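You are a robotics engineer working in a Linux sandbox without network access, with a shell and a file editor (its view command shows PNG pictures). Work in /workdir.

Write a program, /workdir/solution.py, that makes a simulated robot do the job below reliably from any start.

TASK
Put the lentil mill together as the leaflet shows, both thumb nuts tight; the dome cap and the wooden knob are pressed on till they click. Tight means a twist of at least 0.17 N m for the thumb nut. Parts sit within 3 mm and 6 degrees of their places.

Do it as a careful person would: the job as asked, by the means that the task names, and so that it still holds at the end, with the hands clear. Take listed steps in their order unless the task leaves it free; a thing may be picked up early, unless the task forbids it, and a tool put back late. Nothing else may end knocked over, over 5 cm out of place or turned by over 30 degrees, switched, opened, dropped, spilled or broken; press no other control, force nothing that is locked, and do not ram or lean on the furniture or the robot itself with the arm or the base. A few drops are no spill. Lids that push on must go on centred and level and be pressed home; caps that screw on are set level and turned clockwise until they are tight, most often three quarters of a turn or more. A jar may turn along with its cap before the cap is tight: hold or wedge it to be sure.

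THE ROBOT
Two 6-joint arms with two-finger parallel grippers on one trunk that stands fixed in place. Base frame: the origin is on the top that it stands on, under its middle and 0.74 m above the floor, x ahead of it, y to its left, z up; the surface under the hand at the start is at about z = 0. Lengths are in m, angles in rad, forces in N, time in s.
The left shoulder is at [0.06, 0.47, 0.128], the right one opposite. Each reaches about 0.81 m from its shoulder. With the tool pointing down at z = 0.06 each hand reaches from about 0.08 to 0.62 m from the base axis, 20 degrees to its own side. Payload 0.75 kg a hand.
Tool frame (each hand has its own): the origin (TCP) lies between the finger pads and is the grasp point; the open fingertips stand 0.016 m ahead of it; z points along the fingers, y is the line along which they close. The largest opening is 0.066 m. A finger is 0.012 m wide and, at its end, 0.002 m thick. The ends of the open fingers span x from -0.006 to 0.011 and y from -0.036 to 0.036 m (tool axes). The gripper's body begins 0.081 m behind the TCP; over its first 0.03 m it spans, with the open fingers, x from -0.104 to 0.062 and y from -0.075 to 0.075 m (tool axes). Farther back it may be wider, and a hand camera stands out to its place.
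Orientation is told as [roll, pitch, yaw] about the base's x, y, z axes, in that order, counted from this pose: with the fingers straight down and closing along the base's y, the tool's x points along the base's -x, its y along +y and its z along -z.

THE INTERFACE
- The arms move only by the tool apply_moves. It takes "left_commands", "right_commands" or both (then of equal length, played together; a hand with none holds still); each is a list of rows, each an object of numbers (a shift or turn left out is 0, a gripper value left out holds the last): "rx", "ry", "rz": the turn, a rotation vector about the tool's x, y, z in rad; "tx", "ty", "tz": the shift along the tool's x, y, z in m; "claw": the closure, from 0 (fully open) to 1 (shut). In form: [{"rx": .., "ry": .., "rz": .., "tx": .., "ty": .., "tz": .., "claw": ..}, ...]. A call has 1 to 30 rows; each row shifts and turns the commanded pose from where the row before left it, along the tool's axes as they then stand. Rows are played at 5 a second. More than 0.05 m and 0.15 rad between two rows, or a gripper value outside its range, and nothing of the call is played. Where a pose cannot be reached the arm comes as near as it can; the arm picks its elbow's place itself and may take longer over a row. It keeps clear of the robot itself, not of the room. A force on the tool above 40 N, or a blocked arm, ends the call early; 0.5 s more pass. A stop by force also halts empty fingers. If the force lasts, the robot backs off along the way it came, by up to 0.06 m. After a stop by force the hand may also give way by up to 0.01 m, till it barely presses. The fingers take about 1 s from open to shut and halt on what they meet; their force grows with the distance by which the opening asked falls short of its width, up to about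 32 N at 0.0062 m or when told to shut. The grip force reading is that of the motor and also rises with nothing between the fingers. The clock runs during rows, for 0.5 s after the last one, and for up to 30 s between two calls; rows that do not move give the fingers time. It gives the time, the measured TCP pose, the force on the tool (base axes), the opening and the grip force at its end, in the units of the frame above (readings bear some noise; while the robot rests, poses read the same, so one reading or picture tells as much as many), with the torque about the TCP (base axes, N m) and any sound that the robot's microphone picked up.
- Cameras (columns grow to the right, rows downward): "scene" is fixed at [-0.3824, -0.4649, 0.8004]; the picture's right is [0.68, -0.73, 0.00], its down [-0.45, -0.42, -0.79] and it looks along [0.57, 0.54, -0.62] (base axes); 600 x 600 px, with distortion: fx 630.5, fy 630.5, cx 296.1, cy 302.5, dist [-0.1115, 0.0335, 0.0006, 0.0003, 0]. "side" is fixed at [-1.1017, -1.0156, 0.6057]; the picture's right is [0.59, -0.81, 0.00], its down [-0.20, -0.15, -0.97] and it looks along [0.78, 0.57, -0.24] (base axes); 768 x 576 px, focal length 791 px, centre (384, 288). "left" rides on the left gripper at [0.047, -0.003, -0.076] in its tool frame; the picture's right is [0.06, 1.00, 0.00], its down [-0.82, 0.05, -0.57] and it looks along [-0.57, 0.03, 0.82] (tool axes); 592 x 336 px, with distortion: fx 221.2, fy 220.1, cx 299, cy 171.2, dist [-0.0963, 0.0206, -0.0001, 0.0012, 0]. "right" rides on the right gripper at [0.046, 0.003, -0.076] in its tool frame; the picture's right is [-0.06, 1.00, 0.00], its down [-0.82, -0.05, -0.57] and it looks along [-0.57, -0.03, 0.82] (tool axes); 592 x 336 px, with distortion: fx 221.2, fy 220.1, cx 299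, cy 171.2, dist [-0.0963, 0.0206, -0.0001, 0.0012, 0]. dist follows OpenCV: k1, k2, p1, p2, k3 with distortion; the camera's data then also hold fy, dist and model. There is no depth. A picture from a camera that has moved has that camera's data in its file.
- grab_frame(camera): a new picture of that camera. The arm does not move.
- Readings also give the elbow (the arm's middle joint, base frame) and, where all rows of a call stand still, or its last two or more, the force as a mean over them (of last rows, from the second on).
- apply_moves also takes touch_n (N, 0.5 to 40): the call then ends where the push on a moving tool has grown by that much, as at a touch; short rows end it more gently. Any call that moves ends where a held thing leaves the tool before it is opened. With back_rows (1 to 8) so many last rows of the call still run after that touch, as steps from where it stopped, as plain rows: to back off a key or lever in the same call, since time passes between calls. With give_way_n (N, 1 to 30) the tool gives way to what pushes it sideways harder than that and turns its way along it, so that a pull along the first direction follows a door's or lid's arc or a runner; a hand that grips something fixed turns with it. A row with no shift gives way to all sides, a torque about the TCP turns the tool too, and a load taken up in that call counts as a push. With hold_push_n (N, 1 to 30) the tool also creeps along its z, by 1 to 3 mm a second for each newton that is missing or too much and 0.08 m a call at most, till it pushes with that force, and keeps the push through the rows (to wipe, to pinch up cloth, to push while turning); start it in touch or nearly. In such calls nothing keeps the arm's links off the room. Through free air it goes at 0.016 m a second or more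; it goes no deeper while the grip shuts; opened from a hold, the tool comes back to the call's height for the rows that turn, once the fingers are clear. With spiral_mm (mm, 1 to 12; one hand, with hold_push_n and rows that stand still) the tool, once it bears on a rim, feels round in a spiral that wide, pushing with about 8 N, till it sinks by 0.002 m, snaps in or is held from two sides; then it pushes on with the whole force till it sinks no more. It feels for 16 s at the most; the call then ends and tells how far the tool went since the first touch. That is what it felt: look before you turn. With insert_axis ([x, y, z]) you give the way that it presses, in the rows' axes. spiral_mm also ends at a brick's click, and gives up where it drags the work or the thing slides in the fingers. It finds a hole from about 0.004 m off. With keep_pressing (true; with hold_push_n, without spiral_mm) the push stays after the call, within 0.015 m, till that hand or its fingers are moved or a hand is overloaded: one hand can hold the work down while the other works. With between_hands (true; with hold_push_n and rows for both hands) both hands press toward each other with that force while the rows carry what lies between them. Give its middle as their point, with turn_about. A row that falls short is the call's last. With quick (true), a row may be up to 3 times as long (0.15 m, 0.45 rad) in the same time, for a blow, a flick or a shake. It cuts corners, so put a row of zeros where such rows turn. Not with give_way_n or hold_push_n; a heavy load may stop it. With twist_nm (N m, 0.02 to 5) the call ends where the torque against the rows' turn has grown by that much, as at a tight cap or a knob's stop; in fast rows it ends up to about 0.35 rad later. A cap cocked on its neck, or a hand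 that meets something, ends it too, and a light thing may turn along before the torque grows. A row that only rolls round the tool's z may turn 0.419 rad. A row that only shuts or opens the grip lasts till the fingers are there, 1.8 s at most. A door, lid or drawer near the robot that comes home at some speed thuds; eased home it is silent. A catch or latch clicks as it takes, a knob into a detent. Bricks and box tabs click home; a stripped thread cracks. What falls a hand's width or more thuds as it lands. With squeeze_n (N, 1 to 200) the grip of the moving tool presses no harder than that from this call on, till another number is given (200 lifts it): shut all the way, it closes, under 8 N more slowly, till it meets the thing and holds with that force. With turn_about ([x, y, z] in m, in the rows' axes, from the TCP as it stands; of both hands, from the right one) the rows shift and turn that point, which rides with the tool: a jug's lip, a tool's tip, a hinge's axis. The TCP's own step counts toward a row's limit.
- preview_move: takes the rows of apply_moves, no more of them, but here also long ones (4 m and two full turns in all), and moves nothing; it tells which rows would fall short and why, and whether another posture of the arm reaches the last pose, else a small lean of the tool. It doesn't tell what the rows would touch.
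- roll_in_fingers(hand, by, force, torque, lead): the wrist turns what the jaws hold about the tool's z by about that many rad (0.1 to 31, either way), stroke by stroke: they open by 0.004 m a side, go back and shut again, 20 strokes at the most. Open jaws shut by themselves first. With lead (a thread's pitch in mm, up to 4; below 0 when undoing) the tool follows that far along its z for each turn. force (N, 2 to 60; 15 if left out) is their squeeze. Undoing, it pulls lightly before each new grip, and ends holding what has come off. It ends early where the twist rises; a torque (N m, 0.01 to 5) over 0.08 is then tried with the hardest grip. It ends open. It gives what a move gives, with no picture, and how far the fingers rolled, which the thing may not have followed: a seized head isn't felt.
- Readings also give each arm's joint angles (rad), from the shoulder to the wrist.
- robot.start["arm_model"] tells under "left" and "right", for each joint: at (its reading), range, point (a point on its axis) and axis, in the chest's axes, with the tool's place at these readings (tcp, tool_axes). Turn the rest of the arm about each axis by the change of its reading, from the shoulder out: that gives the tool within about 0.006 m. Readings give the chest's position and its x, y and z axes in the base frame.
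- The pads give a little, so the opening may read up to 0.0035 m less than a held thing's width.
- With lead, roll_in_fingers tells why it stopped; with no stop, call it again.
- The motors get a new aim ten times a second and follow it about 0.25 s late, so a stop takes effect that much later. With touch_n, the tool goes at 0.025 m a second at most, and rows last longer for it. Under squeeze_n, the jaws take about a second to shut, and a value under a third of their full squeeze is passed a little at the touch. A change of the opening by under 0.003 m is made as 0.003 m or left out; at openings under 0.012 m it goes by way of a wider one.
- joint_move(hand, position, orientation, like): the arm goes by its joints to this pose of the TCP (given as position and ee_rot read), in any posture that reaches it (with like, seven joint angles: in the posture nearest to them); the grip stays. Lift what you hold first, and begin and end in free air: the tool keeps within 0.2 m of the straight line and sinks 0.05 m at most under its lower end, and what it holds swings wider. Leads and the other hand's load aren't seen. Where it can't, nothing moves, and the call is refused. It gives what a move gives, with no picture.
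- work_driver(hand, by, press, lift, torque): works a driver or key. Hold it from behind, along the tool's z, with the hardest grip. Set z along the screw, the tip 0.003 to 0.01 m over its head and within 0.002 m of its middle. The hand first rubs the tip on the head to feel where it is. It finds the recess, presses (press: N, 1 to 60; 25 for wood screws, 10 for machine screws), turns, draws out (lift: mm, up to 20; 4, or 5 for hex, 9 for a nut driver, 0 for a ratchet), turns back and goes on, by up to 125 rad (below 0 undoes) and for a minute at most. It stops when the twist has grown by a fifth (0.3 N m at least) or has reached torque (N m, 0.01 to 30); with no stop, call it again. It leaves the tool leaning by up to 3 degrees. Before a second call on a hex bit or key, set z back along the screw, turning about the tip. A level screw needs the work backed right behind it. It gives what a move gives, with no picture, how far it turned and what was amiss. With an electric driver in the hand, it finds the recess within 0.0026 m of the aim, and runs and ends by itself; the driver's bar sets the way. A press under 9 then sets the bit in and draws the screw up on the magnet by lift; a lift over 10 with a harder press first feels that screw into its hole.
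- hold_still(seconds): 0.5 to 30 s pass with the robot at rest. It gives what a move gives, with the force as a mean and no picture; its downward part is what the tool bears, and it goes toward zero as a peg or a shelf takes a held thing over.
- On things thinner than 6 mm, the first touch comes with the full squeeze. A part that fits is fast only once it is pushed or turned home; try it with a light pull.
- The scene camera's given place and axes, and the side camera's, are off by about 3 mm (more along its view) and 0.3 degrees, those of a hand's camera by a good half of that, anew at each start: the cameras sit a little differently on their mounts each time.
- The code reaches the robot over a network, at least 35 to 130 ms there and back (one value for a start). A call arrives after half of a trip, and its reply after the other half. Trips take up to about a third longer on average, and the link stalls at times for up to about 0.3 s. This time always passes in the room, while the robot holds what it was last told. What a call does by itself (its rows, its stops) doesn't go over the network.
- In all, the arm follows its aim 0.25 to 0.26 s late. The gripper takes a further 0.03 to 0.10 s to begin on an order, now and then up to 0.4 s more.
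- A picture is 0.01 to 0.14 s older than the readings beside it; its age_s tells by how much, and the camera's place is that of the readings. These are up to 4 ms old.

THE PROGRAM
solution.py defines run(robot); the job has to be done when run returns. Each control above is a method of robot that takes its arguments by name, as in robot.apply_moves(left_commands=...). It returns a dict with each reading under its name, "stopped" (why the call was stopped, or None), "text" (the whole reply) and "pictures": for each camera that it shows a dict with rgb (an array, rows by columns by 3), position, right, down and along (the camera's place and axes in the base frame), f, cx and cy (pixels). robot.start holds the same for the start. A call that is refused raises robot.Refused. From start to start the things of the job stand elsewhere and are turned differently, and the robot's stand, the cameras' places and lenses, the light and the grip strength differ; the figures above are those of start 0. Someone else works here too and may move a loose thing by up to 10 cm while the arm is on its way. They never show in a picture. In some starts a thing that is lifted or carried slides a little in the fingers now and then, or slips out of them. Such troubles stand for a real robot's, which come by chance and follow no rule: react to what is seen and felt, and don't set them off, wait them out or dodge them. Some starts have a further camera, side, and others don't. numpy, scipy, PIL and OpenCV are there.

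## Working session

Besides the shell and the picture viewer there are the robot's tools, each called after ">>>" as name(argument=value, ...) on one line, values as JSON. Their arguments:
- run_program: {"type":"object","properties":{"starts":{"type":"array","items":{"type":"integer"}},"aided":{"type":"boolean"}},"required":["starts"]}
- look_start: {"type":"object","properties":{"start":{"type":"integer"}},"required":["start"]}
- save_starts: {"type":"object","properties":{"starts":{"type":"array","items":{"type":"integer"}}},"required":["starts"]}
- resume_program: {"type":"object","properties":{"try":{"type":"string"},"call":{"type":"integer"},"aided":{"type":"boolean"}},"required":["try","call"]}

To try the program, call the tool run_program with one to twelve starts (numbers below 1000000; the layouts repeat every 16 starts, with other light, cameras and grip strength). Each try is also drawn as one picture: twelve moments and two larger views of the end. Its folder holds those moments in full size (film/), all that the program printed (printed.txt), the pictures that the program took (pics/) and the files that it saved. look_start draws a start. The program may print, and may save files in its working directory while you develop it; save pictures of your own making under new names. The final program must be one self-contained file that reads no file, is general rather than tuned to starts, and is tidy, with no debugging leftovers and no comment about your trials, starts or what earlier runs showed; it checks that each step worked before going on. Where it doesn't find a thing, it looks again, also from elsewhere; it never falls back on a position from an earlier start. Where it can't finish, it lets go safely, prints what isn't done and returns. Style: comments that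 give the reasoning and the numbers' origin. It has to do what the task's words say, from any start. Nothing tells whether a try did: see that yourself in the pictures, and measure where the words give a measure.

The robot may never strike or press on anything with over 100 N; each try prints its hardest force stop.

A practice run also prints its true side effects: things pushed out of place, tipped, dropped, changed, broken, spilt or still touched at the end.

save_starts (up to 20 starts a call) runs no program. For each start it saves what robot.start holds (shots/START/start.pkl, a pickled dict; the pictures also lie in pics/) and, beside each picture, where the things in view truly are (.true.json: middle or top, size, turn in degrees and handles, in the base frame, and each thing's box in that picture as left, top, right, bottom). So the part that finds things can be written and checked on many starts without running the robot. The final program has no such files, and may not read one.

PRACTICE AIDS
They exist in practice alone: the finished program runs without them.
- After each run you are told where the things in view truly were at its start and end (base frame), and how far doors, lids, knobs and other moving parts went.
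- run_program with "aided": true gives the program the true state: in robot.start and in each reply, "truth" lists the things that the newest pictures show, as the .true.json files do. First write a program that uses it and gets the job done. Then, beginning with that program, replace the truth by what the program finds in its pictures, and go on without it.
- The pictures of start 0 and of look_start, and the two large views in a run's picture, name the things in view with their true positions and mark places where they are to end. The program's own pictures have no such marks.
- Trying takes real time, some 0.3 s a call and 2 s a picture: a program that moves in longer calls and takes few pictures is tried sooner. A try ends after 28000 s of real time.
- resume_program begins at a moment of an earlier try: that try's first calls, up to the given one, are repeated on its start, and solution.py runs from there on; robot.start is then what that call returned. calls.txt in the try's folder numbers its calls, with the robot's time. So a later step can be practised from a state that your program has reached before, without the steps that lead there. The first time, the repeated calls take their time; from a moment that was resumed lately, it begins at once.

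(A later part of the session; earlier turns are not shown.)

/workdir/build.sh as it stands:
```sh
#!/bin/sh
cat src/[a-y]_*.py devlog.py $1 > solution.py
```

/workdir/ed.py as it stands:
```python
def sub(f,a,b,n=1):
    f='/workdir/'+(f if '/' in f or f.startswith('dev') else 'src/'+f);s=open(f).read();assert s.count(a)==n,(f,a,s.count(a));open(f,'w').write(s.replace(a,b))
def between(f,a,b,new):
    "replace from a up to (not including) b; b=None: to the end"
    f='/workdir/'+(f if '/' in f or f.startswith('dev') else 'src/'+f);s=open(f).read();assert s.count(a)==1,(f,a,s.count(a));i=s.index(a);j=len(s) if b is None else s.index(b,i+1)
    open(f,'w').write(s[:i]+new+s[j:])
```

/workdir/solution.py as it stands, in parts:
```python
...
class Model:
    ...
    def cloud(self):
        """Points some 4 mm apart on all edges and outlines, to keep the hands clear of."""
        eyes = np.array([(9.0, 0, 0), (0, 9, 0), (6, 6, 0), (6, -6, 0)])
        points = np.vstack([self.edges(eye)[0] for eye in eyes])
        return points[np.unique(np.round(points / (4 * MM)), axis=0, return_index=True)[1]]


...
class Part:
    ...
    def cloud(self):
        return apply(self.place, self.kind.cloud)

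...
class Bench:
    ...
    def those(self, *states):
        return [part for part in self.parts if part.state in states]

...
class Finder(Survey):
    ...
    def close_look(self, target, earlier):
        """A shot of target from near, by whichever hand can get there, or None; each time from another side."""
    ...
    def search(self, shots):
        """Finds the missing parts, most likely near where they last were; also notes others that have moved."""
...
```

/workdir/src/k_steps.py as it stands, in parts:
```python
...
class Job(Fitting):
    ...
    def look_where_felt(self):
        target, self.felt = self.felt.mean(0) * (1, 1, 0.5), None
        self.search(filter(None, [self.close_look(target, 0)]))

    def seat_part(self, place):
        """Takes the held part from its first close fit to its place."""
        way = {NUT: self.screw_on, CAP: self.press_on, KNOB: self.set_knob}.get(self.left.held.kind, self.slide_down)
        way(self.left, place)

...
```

>>> run_program(starts=[165,166,168,170], aided=true)

```text
start 165: the program ran to its end; ended at 86 s after 55 calls; force stops 0; side effects: none; picture: runs/042_start165/film.png
truly, at the start (base frame, m): flour drawer middle [0.187, 0.189, 0.019], turned -106.0 degrees; spindle middle [0.404, -0.115, 0.059], turned -63.0 degrees; cone burr middle [0.438, 0.117, 0.01], turned 85.0 degrees; ring burr middle [0.097, 0.025, 0.01], turned -84.0 degrees; hopper middle [0.339, 0.375, 0.018], turned -124.0 degrees; spacer collar middle [0.249, -0.02, 0.005], turned 177.0 degrees; mill crank middle [0.293, -0.204, 0.013], turned 92.0 degrees; thumb nut middle [0.288, 0.225, 0.008], turned 163.0 degrees; thumb nut middle [0.195, -0.012, 0.008], turned -151.0 degrees; dome cap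 middle [0.527, -0.212, 0.007], turned 142.0 degrees; wooden knob middle [0.357, -0.213, 0.015], turned -6.0 degrees; spindle block middle [0.404, -0.115, 0.009], turned -63.0 degrees; mill leaflet middle [0.62, 0.122, 0.133], turned -89.0 degrees; red tape gun middle [0.364, -0.365, 0.029], turned 0.0 degrees
truly, at the end (base frame, m): flour drawer middle [0.187, 0.189, 0.019], turned -106.0 degrees; spindle middle [0.404, -0.115, 0.059], turned -63.0 degrees; cone burr middle [0.438, 0.117, 0.01], turned 85.0 degrees; ring burr middle [0.097, 0.025, 0.01], turned -84.0 degrees; hopper middle [0.339, 0.375, 0.018], turned -124.0 degrees; spacer collar middle [0.249, -0.02, 0.005], turned 177.0 degrees; mill crank middle [0.293, -0.204, 0.013], turned 92.0 degrees; thumb nut middle [0.288, 0.225, 0.008], turned 163.0 degrees; thumb nut middle [0.195, -0.012, 0.008], turned -151.0 degrees; dome cap middle [0.527, -0.212, 0.007], turned 142.0 degrees; wooden knob middle [0.357, -0.213, 0.015], turned -6.0 degrees; wheat box middle [0.382, -0.491, 0.02], turned -92.0 degrees; mung bean box middle [0.308, -0.491, 0.02], turned -88.0 degrees; red tape gun middle [0.364, -0.365, 0.029], turned 0.0 degrees; cress seed box middle [0.456, -0.491, 0.02], turned -94.0 degrees; brown carton left wall middle [0.35, -0.645, 0.011], turned to 2.0 degrees (shut 90.0, open 0.0)
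truly, parts that move: brown carton left top flap turns from 90 (shut) to 0 (open) degrees: 0 at the start, 0 to 0 on the way, 0 at the end; brown carton left bottom flap turns from 90 (shut) to 0 (open) degrees: 0 at the start, 0 to 0 on the way, 0 at the end; brown carton left wall turns from 90 (shut) to 0 (open) degrees: 2 at the start, 2 to 2 on the way, 2 at the end
dev end

start 166: the program ran to its end; ended at 89 s after 55 calls; force stops 0; side effects: none; picture: runs/042_start166/film.png
truly, at the start (base frame, m): flour drawer middle [0.188, 0.213, 0.019], turned 44.0 degrees; spindle middle [0.446, -0.087, 0.059], turned -110.0 degrees; cone burr middle [0.29, -0.204, 0.01], turned 121.0 degrees; ring burr middle [0.213, -0.078, 0.01], turned -31.0 degrees; hopper middle [0.457, 0.378, 0.018], turned -100.0 degrees; spacer collar middle [0.235, -0.195, 0.005], turned 108.0 degrees; mill crank middle [0.435, -0.242, 0.013], turned -90.0 degrees; thumb nut middle [0.191, 0.327, 0.008], turned 25.0 degrees; thumb nut middle [0.205, 0.008, 0.008], turned 106.0 degrees; dome cap middle [0.215, -0.152, 0.007], turned 60.0 degrees; wooden knob middle [0.451, 0.031, 0.015], turned 7.0 degrees; spindle block middle [0.446, -0.087, 0.009], turned -110.0 degrees; mill leaflet middle [0.616, 0.02, 0.133], turned -89.0 degrees; red tape gun middle [0.364, -0.365, 0.029], turned 0.0 degrees
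truly, at the end (base frame, m): flour drawer middle [0.188, 0.213, 0.019], turned 44.0 degrees; spindle middle [0.446, -0.087, 0.059], turned -110.0 degrees; cone burr middle [0.29, -0.204, 0.01], turned 121.0 degrees; ring burr middle [0.213, -0.078, 0.01], turned -31.0 degrees; hopper middle [0.457, 0.378, 0.018], turned -100.0 degrees; spacer collar middle [0.235, -0.195, 0.005], turned 108.0 degrees; mill crank middle [0.435, -0.242, 0.013], turned -90.0 degrees; thumb nut middle [0.191, 0.327, 0.008], turned 25.0 degrees; thumb nut middle [0.205, 0.008, 0.008], turned 106.0 degrees; dome cap middle [0.215, -0.152, 0.007], turned 60.0 degrees; wooden knob middle [0.451, 0.031, 0.015], turned 7.0 degrees; wheat box middle [0.382, -0.491, 0.02], turned -92.0 degrees; mung bean box middle [0.308, -0.491, 0.02], turned -88.0 degrees; red tape gun middle [0.364, -0.365, 0.029], turned 0.0 degrees; cress seed box middle [0.456, -0.491, 0.02], turned -94.0 degrees; red pepper tin middle [0.232, -0.491, 0.02], turned -90.0 degrees
dev end

start 168: the program ran to its end; ended at 79 s after 52 calls; force stops 0; side effects: none; picture: runs/042_start168/film.png
truly, at the start (base frame, m): flour drawer middle [0.158, 0.227, 0.019], turned -49.0 degrees; spindle middle [0.307, -0.009, 0.059], turned -108.0 degrees; cone burr middle [0.454, 0.055, 0.01], turned -156.0 degrees; ring burr middle [0.449, 0.17, 0.01], turned 155.0 degrees; hopper middle [0.231, 0.397, 0.018], turned -133.0 degrees; spacer collar middle [0.412, -0.138, 0.005], turned -126.0 degrees; mill crank middle [0.207, -0.014, 0.013], turned -5.0 degrees; thumb nut middle [0.37, 0.372, 0.008], turned -115.0 degrees; thumb nut middle [0.478, 0.26, 0.008], turned -65.0 degrees; dome cap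 middle [0.206, -0.118, 0.007], turned -128.0 degrees; wooden knob middle [0.181, 0.122, 0.015], turned -169.0 degrees; mung bean box middle [0.308, -0.391, 0.02], turned -88.0 degrees; red pepper tin middle [0.232, -0.391, 0.02], turned -90.0 degrees; brown carton left bottom flap middle [0.258, -0.545, 0.011], turned to 0.0 degrees (shut 90.0, open 0.0); wheat box middle [0.382, -0.391, 0.02], turned -92.0 degrees; brown carton left wall middle [0.35, -0.545, 0.011], turned to 2.0 degrees (shut 90.0, open 0.0)
truly, at the end (base frame, m): flour drawer middle [0.158, 0.227, 0.019], turned -49.0 degrees; spindle middle [0.307, -0.009, 0.059], turned -108.0 degrees; cone burr middle [0.454, 0.055, 0.01], turned -156.0 degrees; ring burr middle [0.449, 0.17, 0.01], turned 155.0 degrees; hopper middle [0.231, 0.397, 0.018], turned -133.0 degrees; spacer collar middle [0.412, -0.138, 0.005], turned -126.0 degrees; mill crank middle [0.207, -0.014, 0.013], turned -5.0 degrees; thumb nut middle [0.37, 0.372, 0.008], turned -115.0 degrees; thumb nut middle [0.478, 0.26, 0.008], turned -65.0 degrees; dome cap middle [0.206, -0.118, 0.007], turned -128.0 degrees; wooden knob middle [0.181, 0.122, 0.015], turned -169.0 degrees; wheat box middle [0.382, -0.391, 0.02], turned -92.0 degrees; mung bean box middle [0.308, -0.391, 0.02], turned -88.0 degrees; cress seed box middle [0.456, -0.391, 0.02], turned -94.0 degrees; brown carton left wall middle [0.35, -0.545, 0.011], turned to 2.0 degrees (shut 90.0, open 0.0); brown carton left top flap middle [0.442, -0.545, 0.011], turned to 0.0 degrees (shut 90.0, open 0.0)
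truly, parts that move: brown carton left bottom flap turns from 90 (shut) to 0 (open) degrees: 0 at the start, 0 to 0 on the way, 0 at the end; brown carton left wall turns from 90 (shut) to 0 (open) degrees: 2 at the start, 2 to 2 on the way, 2 at the end; brown carton left top flap turns from 90 (shut) to 0 (open) degrees: 0 at the start, 0 to 0 on the way, 0 at the end
dev end

start 170: the program ran to its end; ended at 86 s after 55 calls; force stops 0; side effects: none; picture: runs/042_start170/film.png
truly, at the start (base frame, m): flour drawer middle [0.168, 0.179, 0.019], turned -7.0 degrees; spindle middle [0.386, -0.072, 0.059], turned -89.0 degrees; cone burr middle [0.389, -0.145, 0.01], turned -136.0 degrees; ring burr middle [0.132, -0.056, 0.01], turned 162.0 degrees; hopper middle [0.327, 0.391, 0.018], turned -39.0 degrees; spacer collar middle [0.376, 0.25, 0.005], turned -157.0 degrees; mill crank middle [0.189, -0.161, 0.013], turned 137.0 degrees; thumb nut middle [0.272, -0.114, 0.008], turned -144.0 degrees; thumb nut middle [0.261, 0.036, 0.008], turned 21.0 degrees; dome cap middle [0.219, 0.045, 0.007], turned 161.0 degrees; wooden knob middle [0.27, -0.025, 0.015], turned 165.0 degrees; spindle block middle [0.386, -0.072, 0.009], turned -89.0 degrees; red tape gun middle [0.364, -0.365, 0.029], turned 0.0 degrees; mill leaflet middle [0.616, 0.153, 0.133], turned -90.0 degrees
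truly, at the end (base frame, m): flour drawer middle [0.168, 0.179, 0.019], turned -7.0 degrees; spindle middle [0.386, -0.072, 0.059], turned -89.0 degrees; cone burr middle [0.389, -0.145, 0.01], turned -136.0 degrees; ring burr middle [0.132, -0.056, 0.01], turned 162.0 degrees; hopper middle [0.327, 0.391, 0.018], turned -39.0 degrees; spacer collar middle [0.376, 0.25, 0.005], turned -157.0 degrees; mill crank middle [0.189, -0.161, 0.013], turned 137.0 degrees; thumb nut middle [0.272, -0.114, 0.008], turned -144.0 degrees; thumb nut middle [0.261, 0.036, 0.008], turned 21.0 degrees; dome cap middle [0.219, 0.045, 0.007], turned 161.0 degrees; wooden knob middle [0.27, -0.025, 0.015], turned 165.0 degrees; wheat box middle [0.382, -0.491, 0.02], turned -92.0 degrees; mung bean box middle [0.308, -0.491, 0.02], turned -88.0 degrees; red tape gun middle [0.364, -0.365, 0.029], turned 0.0 degrees; cress seed box middle [0.456, -0.491, 0.02], turned -94.0 degrees; brown carton left wall middle [0.35, -0.645, 0.011], turned to 2.0 degrees (shut 90.0, open 0.0)
truly, parts that move: brown carton left wall turns from 90 (shut) to 0 (open) degrees: 2 at the start, 2 to 2 on the way, 2 at the end
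dev end
```

```bash
cd /workdir; tail -12 runs/042_start165/dev.txt | cut -c1-200; cat runs/042_start165/printed.txt; tail -30 solution.py | head -8; grep -n "_N\b" solution.py
```

```text
   #10 mill 0.74 874 [ 2.4  0.5 -0.5 11.2 -5.8  5.5] 
   #11 mill 0.72 912 [ 0.2  0.9  0.1  5.4 -2.1 -0.3] 
   #12 mill 0.72 691 [ 0.9 -0.3  0.1  4.1 -2.   0.3] 
   #13 mill 0.7 665 [ 0.2 -0.7  0.1 -1.5 -2.8  2.7] 
   #14 mill 0.75 741 [ 0.1  0.4  0.2  6.5  4.6 -0.1] 
   #15 mill 0.73 696 [ 0.8  0.3  0.4 -1.9 -7.5  1.2] 
   #16 mill 0.72 670 [ 0.2 -0.   0.1  0.1  1.7  0.1] 
   #17 mill 0.74 648 [ 0.2  0.4  0.3  3.7 -0.7  0.8] 
leaflet 13 [-1.6 -0.6  1.9 -0.3 -0.1 -2.9 -3.5  0.2 -3.2  2.   2.3  0.3  1.9]
rig [-1.5 -0.7  0.7  2.3  1.1 -0.2] [-0.7 -1.2  0.5  3.2  0.   1.4] [343.5  72.3   0. ] [525.  123.9]
   CHECK flour drawer missing 53
STEP flour drawer missing 1 80.8
dev end
    log('STEP' if n==1 else 'ROUND',part.kind.name,part.state,n,max(a.reply['time'] for a in job.arms))

# dev: a part is believed 7 cm from where it is, and another is set down on it
_adv=Job.advance;_N=[0]
def advance(self,part):
    if self.those('missing') and _N[0]==0: return _adv(self,part)
    _N[0]+=1
    if _N[0]==1:
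2995:_N=[0]
2998:        _N[0]+=1;shot.number=_N[0]
3060:_adv=Job.advance;_N=[0]
3062:    if self.those('missing') and _N[0]==0: return _adv(self,part)
3063:    _N[0]+=1
3064:    if _N[0]==1:
3080:    if _N[0]>2: raise KeyboardInterrupt('dev end')
```

```bash
cd /workdir && sed -i 's/_N\b/_NN/g' e11.py && ./build.sh e11.py
```

```text
(no output)
```

>>> run_program(starts=[165,166,168,170], aided=true)

```text
start 165: the program ran to its end; ended at 259 s after 129 calls; force stops 0; side effects: none; picture: runs/043_start165/film.png
truly, at the start (base frame, m): flour drawer middle [0.187, 0.189, 0.019], turned -106.0 degrees; spindle middle [0.404, -0.115, 0.059], turned -63.0 degrees; cone burr middle [0.438, 0.117, 0.01], turned 85.0 degrees; ring burr middle [0.097, 0.025, 0.01], turned -84.0 degrees; hopper middle [0.339, 0.375, 0.018], turned -124.0 degrees; spacer collar middle [0.249, -0.02, 0.005], turned 177.0 degrees; mill crank middle [0.293, -0.204, 0.013], turned 92.0 degrees; thumb nut middle [0.288, 0.225, 0.008], turned 163.0 degrees; thumb nut middle [0.195, -0.012, 0.008], turned -151.0 degrees; dome cap middle [0.527, -0.212, 0.007], turned 142.0 degrees; wooden knob middle [0.357, -0.213, 0.015], turned -6.0 degrees; spindle block middle [0.404, -0.115, 0.009], turned -63.0 degrees; mill leaflet middle [0.62, 0.122, 0.133], turned -89.0 degrees; red tape gun middle [0.364, -0.365, 0.029], turned 0.0 degrees
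truly, at the end (base frame, m): flour drawer middle [0.187, 0.189, 0.019], turned -106.0 degrees; spindle middle [0.404, -0.115, 0.059], turned -63.0 degrees; cone burr middle [0.222, 0.279, 0.01], turned 30.0 degrees; ring burr middle [0.097, 0.025, 0.01], turned -84.0 degrees; hopper middle [0.339, 0.375, 0.018], turned -124.0 degrees; spacer collar middle [0.249, -0.02, 0.005], turned 177.0 degrees; mill crank middle [0.293, -0.204, 0.013], turned 92.0 degrees; thumb nut middle [0.288, 0.225, 0.008], turned 163.0 degrees; thumb nut middle [0.195, -0.012, 0.008], turned -151.0 degrees; dome cap middle [0.527, -0.212, 0.007], turned 142.0 degrees; wooden knob middle [0.357, -0.213, 0.015], turned -6.0 degrees; wheat box middle [0.382, -0.491, 0.02], turned -92.0 degrees; red tape gun middle [0.364, -0.365, 0.029], turned 0.0 degrees; mung bean box middle [0.308, -0.491, 0.02], turned -88.0 degrees; cress seed box middle [0.456, -0.491, 0.02], turned -94.0 degrees; brown carton left wall middle [0.35, -0.645, 0.011], turned to 2.0 degrees (shut 90.0, open 0.0)
truly, parts that move: brown carton left top flap turns from 90 (shut) to 0 (open) degrees: 0 at the start, 0 to 0 on the way, 0 at the end; brown carton left wall turns from 90 (shut) to 0 (open) degrees: 2 at the start, 2 to 2 on the way, 2 at the end
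Mishap with the flour drawer: something lies where the cone burr was to stand
dev end

start 166: the program ran to its end; ended at 207 s after 105 calls; force stops 0; side effects: none; picture: runs/043_start166/film.png
truly, at the start (base frame, m): flour drawer middle [0.188, 0.213, 0.019], turned 44.0 degrees; spindle middle [0.446, -0.087, 0.059], turned -110.0 degrees; cone burr middle [0.29, -0.204, 0.01], turned 121.0 degrees; ring burr middle [0.213, -0.078, 0.01], turned -31.0 degrees; hopper middle [0.457, 0.378, 0.018], turned -100.0 degrees; spacer collar middle [0.235, -0.195, 0.005], turned 108.0 degrees; mill crank middle [0.435, -0.242, 0.013], turned -90.0 degrees; thumb nut middle [0.191, 0.327, 0.008], turned 25.0 degrees; thumb nut middle [0.205, 0.008, 0.008], turned 106.0 degrees; dome cap middle [0.215, -0.152, 0.007], turned 60.0 degrees; wooden knob middle [0.451, 0.031, 0.015], turned 7.0 degrees; spindle block middle [0.446, -0.087, 0.009], turned -110.0 degrees; mill leaflet middle [0.616, 0.02, 0.133], turned -89.0 degrees; red tape gun middle [0.364, -0.365, 0.029], turned 0.0 degrees
truly, at the end (base frame, m): flour drawer middle [0.198, 0.218, 0.019], turned 29.0 degrees; spindle middle [0.446, -0.087, 0.059], turned -110.0 degrees; cone burr middle [0.29, -0.204, 0.01], turned 121.0 degrees; ring burr middle [0.213, -0.078, 0.01], turned -31.0 degrees; hopper middle [0.457, 0.378, 0.018], turned -100.0 degrees; spacer collar middle [0.235, -0.195, 0.005], turned 108.0 degrees; mill crank middle [0.435, -0.242, 0.013], turned -90.0 degrees; thumb nut middle [0.191, 0.327, 0.008], turned 25.0 degrees; thumb nut middle [0.205, 0.007, 0.008], turned 106.0 degrees; dome cap middle [0.215, -0.152, 0.007], turned 60.0 degrees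; wooden knob middle [0.451, 0.031, 0.015], turned 7.0 degrees; wheat box middle [0.382, -0.491, 0.02], turned -92.0 degrees; mung bean box middle [0.308, -0.491, 0.02], turned -88.0 degrees; red tape gun middle [0.364, -0.365, 0.029], turned 0.0 degrees; cress seed box middle [0.456, -0.491, 0.02], turned -94.0 degrees; red pepper tin middle [0.232, -0.491, 0.02], turned -90.0 degrees
Mishap with the flour drawer: something lies where the flour drawer was to stand
dev end

start 168: the program ran to its end; ended at 206 s after 113 calls; force stops 0; side effects: none; picture: runs/043_start168/film.png
truly, at the start (base frame, m): flour drawer middle [0.158, 0.227, 0.019], turned -49.0 degrees; spindle middle [0.307, -0.009, 0.059], turned -108.0 degrees; cone burr middle [0.454, 0.055, 0.01], turned -156.0 degrees; ring burr middle [0.449, 0.17, 0.01], turned 155.0 degrees; hopper middle [0.231, 0.397, 0.018], turned -133.0 degrees; spacer collar middle [0.412, -0.138, 0.005], turned -126.0 degrees; mill crank middle [0.207, -0.014, 0.013], turned -5.0 degrees; thumb nut middle [0.37, 0.372, 0.008], turned -115.0 degrees; thumb nut middle [0.478, 0.26, 0.008], turned -65.0 degrees; dome cap middle [0.206, -0.118, 0.007], turned -128.0 degrees; wooden knob middle [0.181, 0.122, 0.015], turned -169.0 degrees; mung bean box middle [0.308, -0.391, 0.02], turned -88.0 degrees; red pepper tin middle [0.232, -0.391, 0.02], turned -90.0 degrees; brown carton left bottom flap middle [0.258, -0.545, 0.011], turned to 0.0 degrees (shut 90.0, open 0.0); wheat box middle [0.382, -0.391, 0.02], turned -92.0 degrees; brown carton left wall middle [0.35, -0.545, 0.011], turned to 2.0 degrees (shut 90.0, open 0.0)
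truly, at the end (base frame, m): flour drawer middle [0.203, 0.176, 0.019], turned -151.0 degrees; spindle middle [0.307, -0.009, 0.059], turned -108.0 degrees; cone burr middle [0.454, 0.055, 0.01], turned -156.0 degrees; ring burr middle [0.449, 0.17, 0.01], turned 155.0 degrees; hopper middle [0.231, 0.397, 0.018], turned -133.0 degrees; spacer collar middle [0.412, -0.138, 0.005], turned -126.0 degrees; mill crank middle [0.207, -0.014, 0.013], turned -5.0 degrees; thumb nut middle [0.37, 0.372, 0.008], turned -115.0 degrees; thumb nut middle [0.478, 0.26, 0.008], turned -65.0 degrees; dome cap middle [0.206, -0.118, 0.007], turned -128.0 degrees; wooden knob middle [0.159, 0.091, 0.015], turned 175.0 degrees; wheat box middle [0.382, -0.391, 0.02], turned -92.0 degrees; mung bean box middle [0.308, -0.391, 0.02], turned -88.0 degrees; cress seed box middle [0.456, -0.391, 0.02], turned -94.0 degrees; brown carton left wall middle [0.35, -0.545, 0.011], turned to 2.0 degrees (shut 90.0, open 0.0); brown carton left top flap middle [0.442, -0.545, 0.011], turned to 0.0 degrees (shut 90.0, open 0.0)
truly, parts that move: brown carton left bottom flap turns from 90 (shut) to 0 (open) degrees: 0 at the start, 0 to 0 on the way, 0 at the end; brown carton left wall turns from 90 (shut) to 0 (open) degrees: 2 at the start, 2 to 2 on the way, 2 at the end; brown carton left top flap turns from 90 (shut) to 0 (open) degrees: 0 at the start, 0 to 0 on the way, 0 at the end
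dev end

start 170: the program ran to its end; ended at 263 s after 128 calls; force stops 0; side effects: none; picture: runs/043_start170/film.png
truly, at the start (base frame, m): flour drawer middle [0.168, 0.179, 0.019], turned -7.0 degrees; spindle middle [0.386, -0.072, 0.059], turned -89.0 degrees; cone burr middle [0.389, -0.145, 0.01], turned -136.0 degrees; ring burr middle [0.132, -0.056, 0.01], turned 162.0 degrees; hopper middle [0.327, 0.391, 0.018], turned -39.0 degrees; spacer collar middle [0.376, 0.25, 0.005], turned -157.0 degrees; mill crank middle [0.189, -0.161, 0.013], turned 137.0 degrees; thumb nut middle [0.272, -0.114, 0.008], turned -144.0 degrees; thumb nut middle [0.261, 0.036, 0.008], turned 21.0 degrees; dome cap middle [0.219, 0.045, 0.007], turned 161.0 degrees; wooden knob middle [0.27, -0.025, 0.015], turned 165.0 degrees; spindle block middle [0.386, -0.072, 0.009], turned -89.0 degrees; red tape gun middle [0.364, -0.365, 0.029], turned 0.0 degrees; mill leaflet middle [0.616, 0.153, 0.133], turned -90.0 degrees
truly, at the end (base frame, m): flour drawer middle [0.168, 0.179, 0.019], turned -7.0 degrees; spindle middle [0.386, -0.072, 0.059], turned -89.0 degrees; cone burr middle [0.244, -0.064, 0.01], turned -111.0 degrees; ring burr middle [0.132, -0.056, 0.01], turned 162.0 degrees; hopper middle [0.327, 0.391, 0.018], turned -39.0 degrees; spacer collar middle [0.376, 0.25, 0.005], turned -157.0 degrees; mill crank middle [0.189, -0.161, 0.013], turned 137.0 degrees; thumb nut middle [0.272, -0.114, 0.008], turned -144.0 degrees; thumb nut middle [0.261, 0.036, 0.008], turned 21.0 degrees; dome cap middle [0.219, 0.045, 0.007], turned 161.0 degrees; wooden knob middle [0.27, -0.025, 0.015], turned 165.0 degrees; wheat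 box middle [0.382, -0.491, 0.02], turned -92.0 degrees; red tape gun middle [0.364, -0.365, 0.029], turned 0.0 degrees; mung bean box middle [0.308, -0.491, 0.02], turned -88.0 degrees; cress seed box middle [0.456, -0.491, 0.02], turned -94.0 degrees; red pepper tin middle [0.232, -0.491, 0.02], turned -90.0 degrees
truly, parts that move: brown carton left wall turns from 90 (shut) to 0 (open) degrees: 2 at the start, 2 to 2 on the way, 2 at the end; brown carton left bottom flap turns from 90 (shut) to 0 (open) degrees: 0 at the start, 0 to 0 on the way, 0 at the end
Mishap with the flour drawer: something lies where the cone burr was to stand
dev end
```

```bash
cd /workdir; for s in 165 166 168 170; do echo == $s; sed -n '/^TEST/,$p' runs/043_start$s/dev.txt | grep -v CHECK | cut -c1-260; done
```

```text
== 165
TEST cone burr on thumb nut [194.8 -10.7] [ 160. -100.]
  shift cone burr left [0. 0. 8.] 0.028 0.046 0.308 [202.8 -10.7]
   #30 loose 0.7 153 [437.5 121.7   1. ] 86  T[438, 117, 10] 85 0
   #31 loose 0.72 149 [437.5 121.6   1.2] 175  T[438, 117, 10] 85 0
   arrive [ 0.9 -0.2  0.9] [ 3.3  1.8 -0.9]
   opening 27.9 28.3 33.3
   #32 held 0.64 122 [437.3 123.    1.6] 85 [ 0.4 -0.  -0.2  1.  -0.8 -4.4] T[439, 118, 10] 85 0
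   #33 held 0.61 121 [207.2 -10.5  31.5] 60 [-0.   0.1  0.1 -0.6  1.1 -3.7] T[206, -11, 41] 60 1
   set down [ -4.5   1.  -15.   17.9   6.5  -4.2]
TROUBLE something lies where the cone burr was to stand ['advance:3077', 'shift:2777', 'set_down:2274']
ROUND flour drawer loose 3 228.7
   SLID 0.439 2
   #34 held 0.68 117 [206.9 -10.9  15.9] 60 [  0.9  -0.1  -0.5  -0.4 126.4   3.4] T[207, -12, 25] 60 6
   #35 held 0.69 118 [219.3 277.1  23.9] 30 [-0.1  0.   0.1  0.  -1.1  1.8] T[223, 275, 33] 30 0
   set down [ 1.1 -1.4 -1.  -7.  -2.6  0.6]
   search 1 [] []
found 1 drawer(153,199)0.70/0.4 spindle(403,-112)0.70/0.4 hopper(333,378)0.70/0.4 crank(294,-233)0.70/0.4 ring(96,27)0.64/0.8 cone(219,281)0.70/0.4 nut(283,227)0.70/0.4 nut(160,-100)0.70/0.4 cap(527,-207)0.70/0.4 knob(357,-210)0.70/0.4 collar(249,-19)0.66/1.0
ROUND flour drawer loose 4 252.7
== 166
TEST flour drawer on thumb nut [208.   10.2] [260. -40.]
  shift flour drawer left [42.  0. 20.] 0.056 0.066 1.0 [232.5 -18.3]
   #25 loose 0.59 346 [213.3 192.8   1.2] 135  T[188, 213, 19] 44 0
   arrive [ 1.  -0.7  1.4] [-0.7 -4.2 -0.3]
   opening 55.0 56.2 32.0
   #26 held 0.56 299 [214.1 192.9   1. ] 134 [ -0.9   0.5   0.1  -0.9 -11.3   5.9] T[189, 213, 19] 44 0
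   #27 held 0.57 295 [235.4 -14.1  26.9] 121 [-0.1 -0.1 -0.1 -1.3 -5.6  1.6] T[216, 11, 45] 30 1
   set down [ -4.4   0.2 -15.4  18.6   9.9  -4.9]
TROUBLE something lies where the flour drawer was to stand ['advance:3077', 'shift:2777', 'set_down:2274']
ROUND flour drawer held 3 179.8
   #28 held 0.53 332 [236.1 -17.9  15.5] 120 [ 0.4 -0.1  0.2  5.  14.   1.5] T[218, 8, 33] 30 1
   #29 held 0.51 332 [215.7 190.5  24.4] 120 [-0.   0.1  0.   3.5  0.5 -2.1] T[197, 216, 42] 29 1
   set down [-0.3 -0.5 -0.3 -4.  -2.1  1.6]
   search 1 [] []
found 1 drawer(217,192)0.70/0.4 spindle(450,-83)0.70/0.4 hopper(460,381)0.70/0.4 crank(440,-207)0.70/0.4 ring(216,-75)0.66/0.7 nut(206,11)0.75/0.8 cone(294,-202)0.70/0.4 nut(194,329)0.70/0.4 collar(239,-192)0.70/0.4 cap(219,-148)0.70/0.4 knob(454,35)0.70/0.4
ROUND flour drawer loose 4 200.0
== 168
TEST flour drawer on wooden knob [178.7 126.4] [140.  60.]
  shift flour drawer left [19.  0. 20.] 0.056 0.066 0.262 [170.3 154.9]
   #23 loose 0.63 371 [128.2 206.7   1.5] 41  T[158, 227, 19] -49 0
   arrive [0.7 0.1 2.1] [-3.5 -2.6 -1. ]
   arrive [0.5 0.1 0.7] [-0.5 -3.2  1.1]
   opening 55.0 56.2 32.9
   #24 held 0.54 341 [127.5 207.2   1.7] 41 [ 0.4  0.4 -0.5  1.2  8.   4.3] T[157, 228, 19] -50 0
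   SLID 0.307 2
   #25 held 0.63 342 [166.8 157.4  24.6] -59 [ 1.3  0.1  1.2 -3.3 69.8 -2.9] T[187, 126, 38] -150 4
   set down [ 0.1 -0.6 -2.2 -7.9 -4.1  1.5]
ROUND flour drawer loose 3 180.2
  plan flour drawer 0.539 [array([ -5.7, -60.1]), array([-5.7,  0.8])]
   #26 loose 0.65 371 [169.5 154.8   2.7] -60  T[189, 124, 19] -151 0
   arrive [ 0.5 -0.7  1.6] [-7.6 -0.2  0.6]
   arrive [-0.  -1.1 -0.3] [ 4.1  0.9 -3.1]
   opening 55.0 56.2 32.9
   #27 held 0.61 335 [168.8 154.6   2.7] -60 [ 0.3  0.1 -0.1  4.9 -1.6 -2.7] T[188, 124, 19] -151 0
ROUND flour drawer held 4 190.2
   #28 held 0.6 335 [168.4 155.1  33.1] -60 [-0.  -0.   0.   3.1 -0.  -0.7] T[187, 124, 49] -151 0
   #29 held 0.6 334 [181.2 206.2  23.3] -60 [ 0.  -0.1 -0.   1.8  0.1 -1.4] T[202, 175, 40] -151 0
   set down [ 0.7  0.5 -1.6  0.5 -1.8  1.3]
== 170
TEST cone burr on dome cap [211.5  46.9] [140.  80.]
  shift cone burr right [0. 0. 8.] 0.028 0.046 0.126 [219.5  46.9]
   #27 loose 0.69 156 [ 384.  -139.8    1.9] 134  T[389, -145, 10] -136 0
   arrive [0.  1.2 0.5] [0.6 0.5 2.1]
   opening 27.9 28.3 32.7
   #28 held 0.57 123 [ 383.7 -139.8    2. ] 44 [ 1.5  1.7 -0.4  2.6 -0.5  0.9] T[389, -145, 10] -136 0
   #29 held 0.64 121 [224.1  47.7  33.3] 0 [ 0.1  0.  -0.4  0.9 -1.4  1.2] T[232, 45, 43] 180 1
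   set down [ -4.1  -1.5  -7.6 -16.3   6.5   6.7]
TROUBLE something lies where the cone burr was to stand ['advance:3077', 'shift:2777', 'set_down:2274']
ROUND flour drawer loose 3 207.7
   #30 held 0.25 120 [223.5  48.    7.9] 0 [-0.   0.  -0.1  0.5 -0.3 -9.7] T[234, 45, 17] -170 42
   #31 held 0.25 121 [240.5 -55.9  29.5] 60 [-0.  -0.7 -0.1 -1.5 -0.3  3.2] T[248, -55, 38] -110 41
   set down [  0.6  -2.1  -7.7 -10.8   5.5  -1.8]
   search 1 [] [('cone burr', 61, 15, 100)]
   search 2 [] [('cone burr', 70, 93, 100)]
   search 3 [] []
found 3 ring(127,-55)0.72/0.9 drawer(155,147)0.70/0.4 spindle(378,-69)0.70/0.4 hopper(313,395)0.70/0.4 crank(209,-182)0.70/0.4 nut(266,-112)0.83/1.8 cone(238,-62)0.71/1.7 collar(367,255)0.70/0.4 cap(140,80)0.70/0.4 nut(253,39)0.68/1.2 knob(264,-22)0.65/2.0
ROUND flour drawer loose 4 252.1
```

```bash
cd /workdir && export PYTHONPATH=/workdir:$PYTHONPATH OPENBLAS_NUM_THREADS=1; cat > tmp/e.py <<'E'
from ed import *
between('k_steps.py',"    def look_where_felt(self):","    def seat_part(self, place):",'''    def look_where_felt(self):
        """Whatever was felt has been moved there by 0.1 m at most: all the parts around are sought afresh."""
        target, self.felt = self.felt.mean(0) * (1, 1, 0.5), None
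        shot = self.close_look(target, 0)
        for part in self.those('loose'):
            if np.linalg.norm(part.cloud.mean(0) - target) < 0.13:
                part.state = 'missing'
        self.search([] if shot is None else [shot])

''')
E
python3 tmp/e.py; python3 final.py; cp solution.py old/final_044.py; cp -r src old/src_044; wc -l solution.py; head -30 solution.py; grep -n -i "run 0\|trial\|earlier run\|start [0-9]" solution.py
```

```text
2952 lines
unused top []
unused methods []
unread attrs set()
unused local edges 124 ['eye']
unused local hides 127 ['eye']
unused local edges 251 ['eye']
2951 solution.py
"""Puts the lentil mill together in the leaflet's order.

The order: drawer, spindle, cone burr, ring burr, hopper, two thumb nuts, collar, crank, dome cap, wooden knob.

The parts have about a millimetre of play, while the arms' readings are off by some millimetres and degrees. So:
  * Each arm is first calibrated by looks at the mill (joint offsets and the camera's mount).
  * Things are located by fitting the edges of their models to the pictures. A part is sighted before it is taken,
    then in the fingers, and again together with the mill just before it goes on, so slides in the grip cancel out.
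  * The left hand, which reaches the mill best, fits everything. The right one brings parts within its reach, and
    pinches the knob home from the side, since a push from above would lever the cap off.
  * Every step ends with a check (depth reached, twist felt, click heard). After a mishap the program takes stock,
    looks for whatever is not where it was, and goes on from there.
"""

from collections import namedtuple
from contextlib import suppress
from copy import copy
from itertools import product

import cv2
import numpy as np
from scipy.spatial import ConvexHull, cKDTree
from scipy.spatial.transform import Rotation

MM = 0.001
UP = np.array([0.0, 0.0, 1.0])
FULL_OPENING = 0.066


# ----------------------------------------------------------------------------
```

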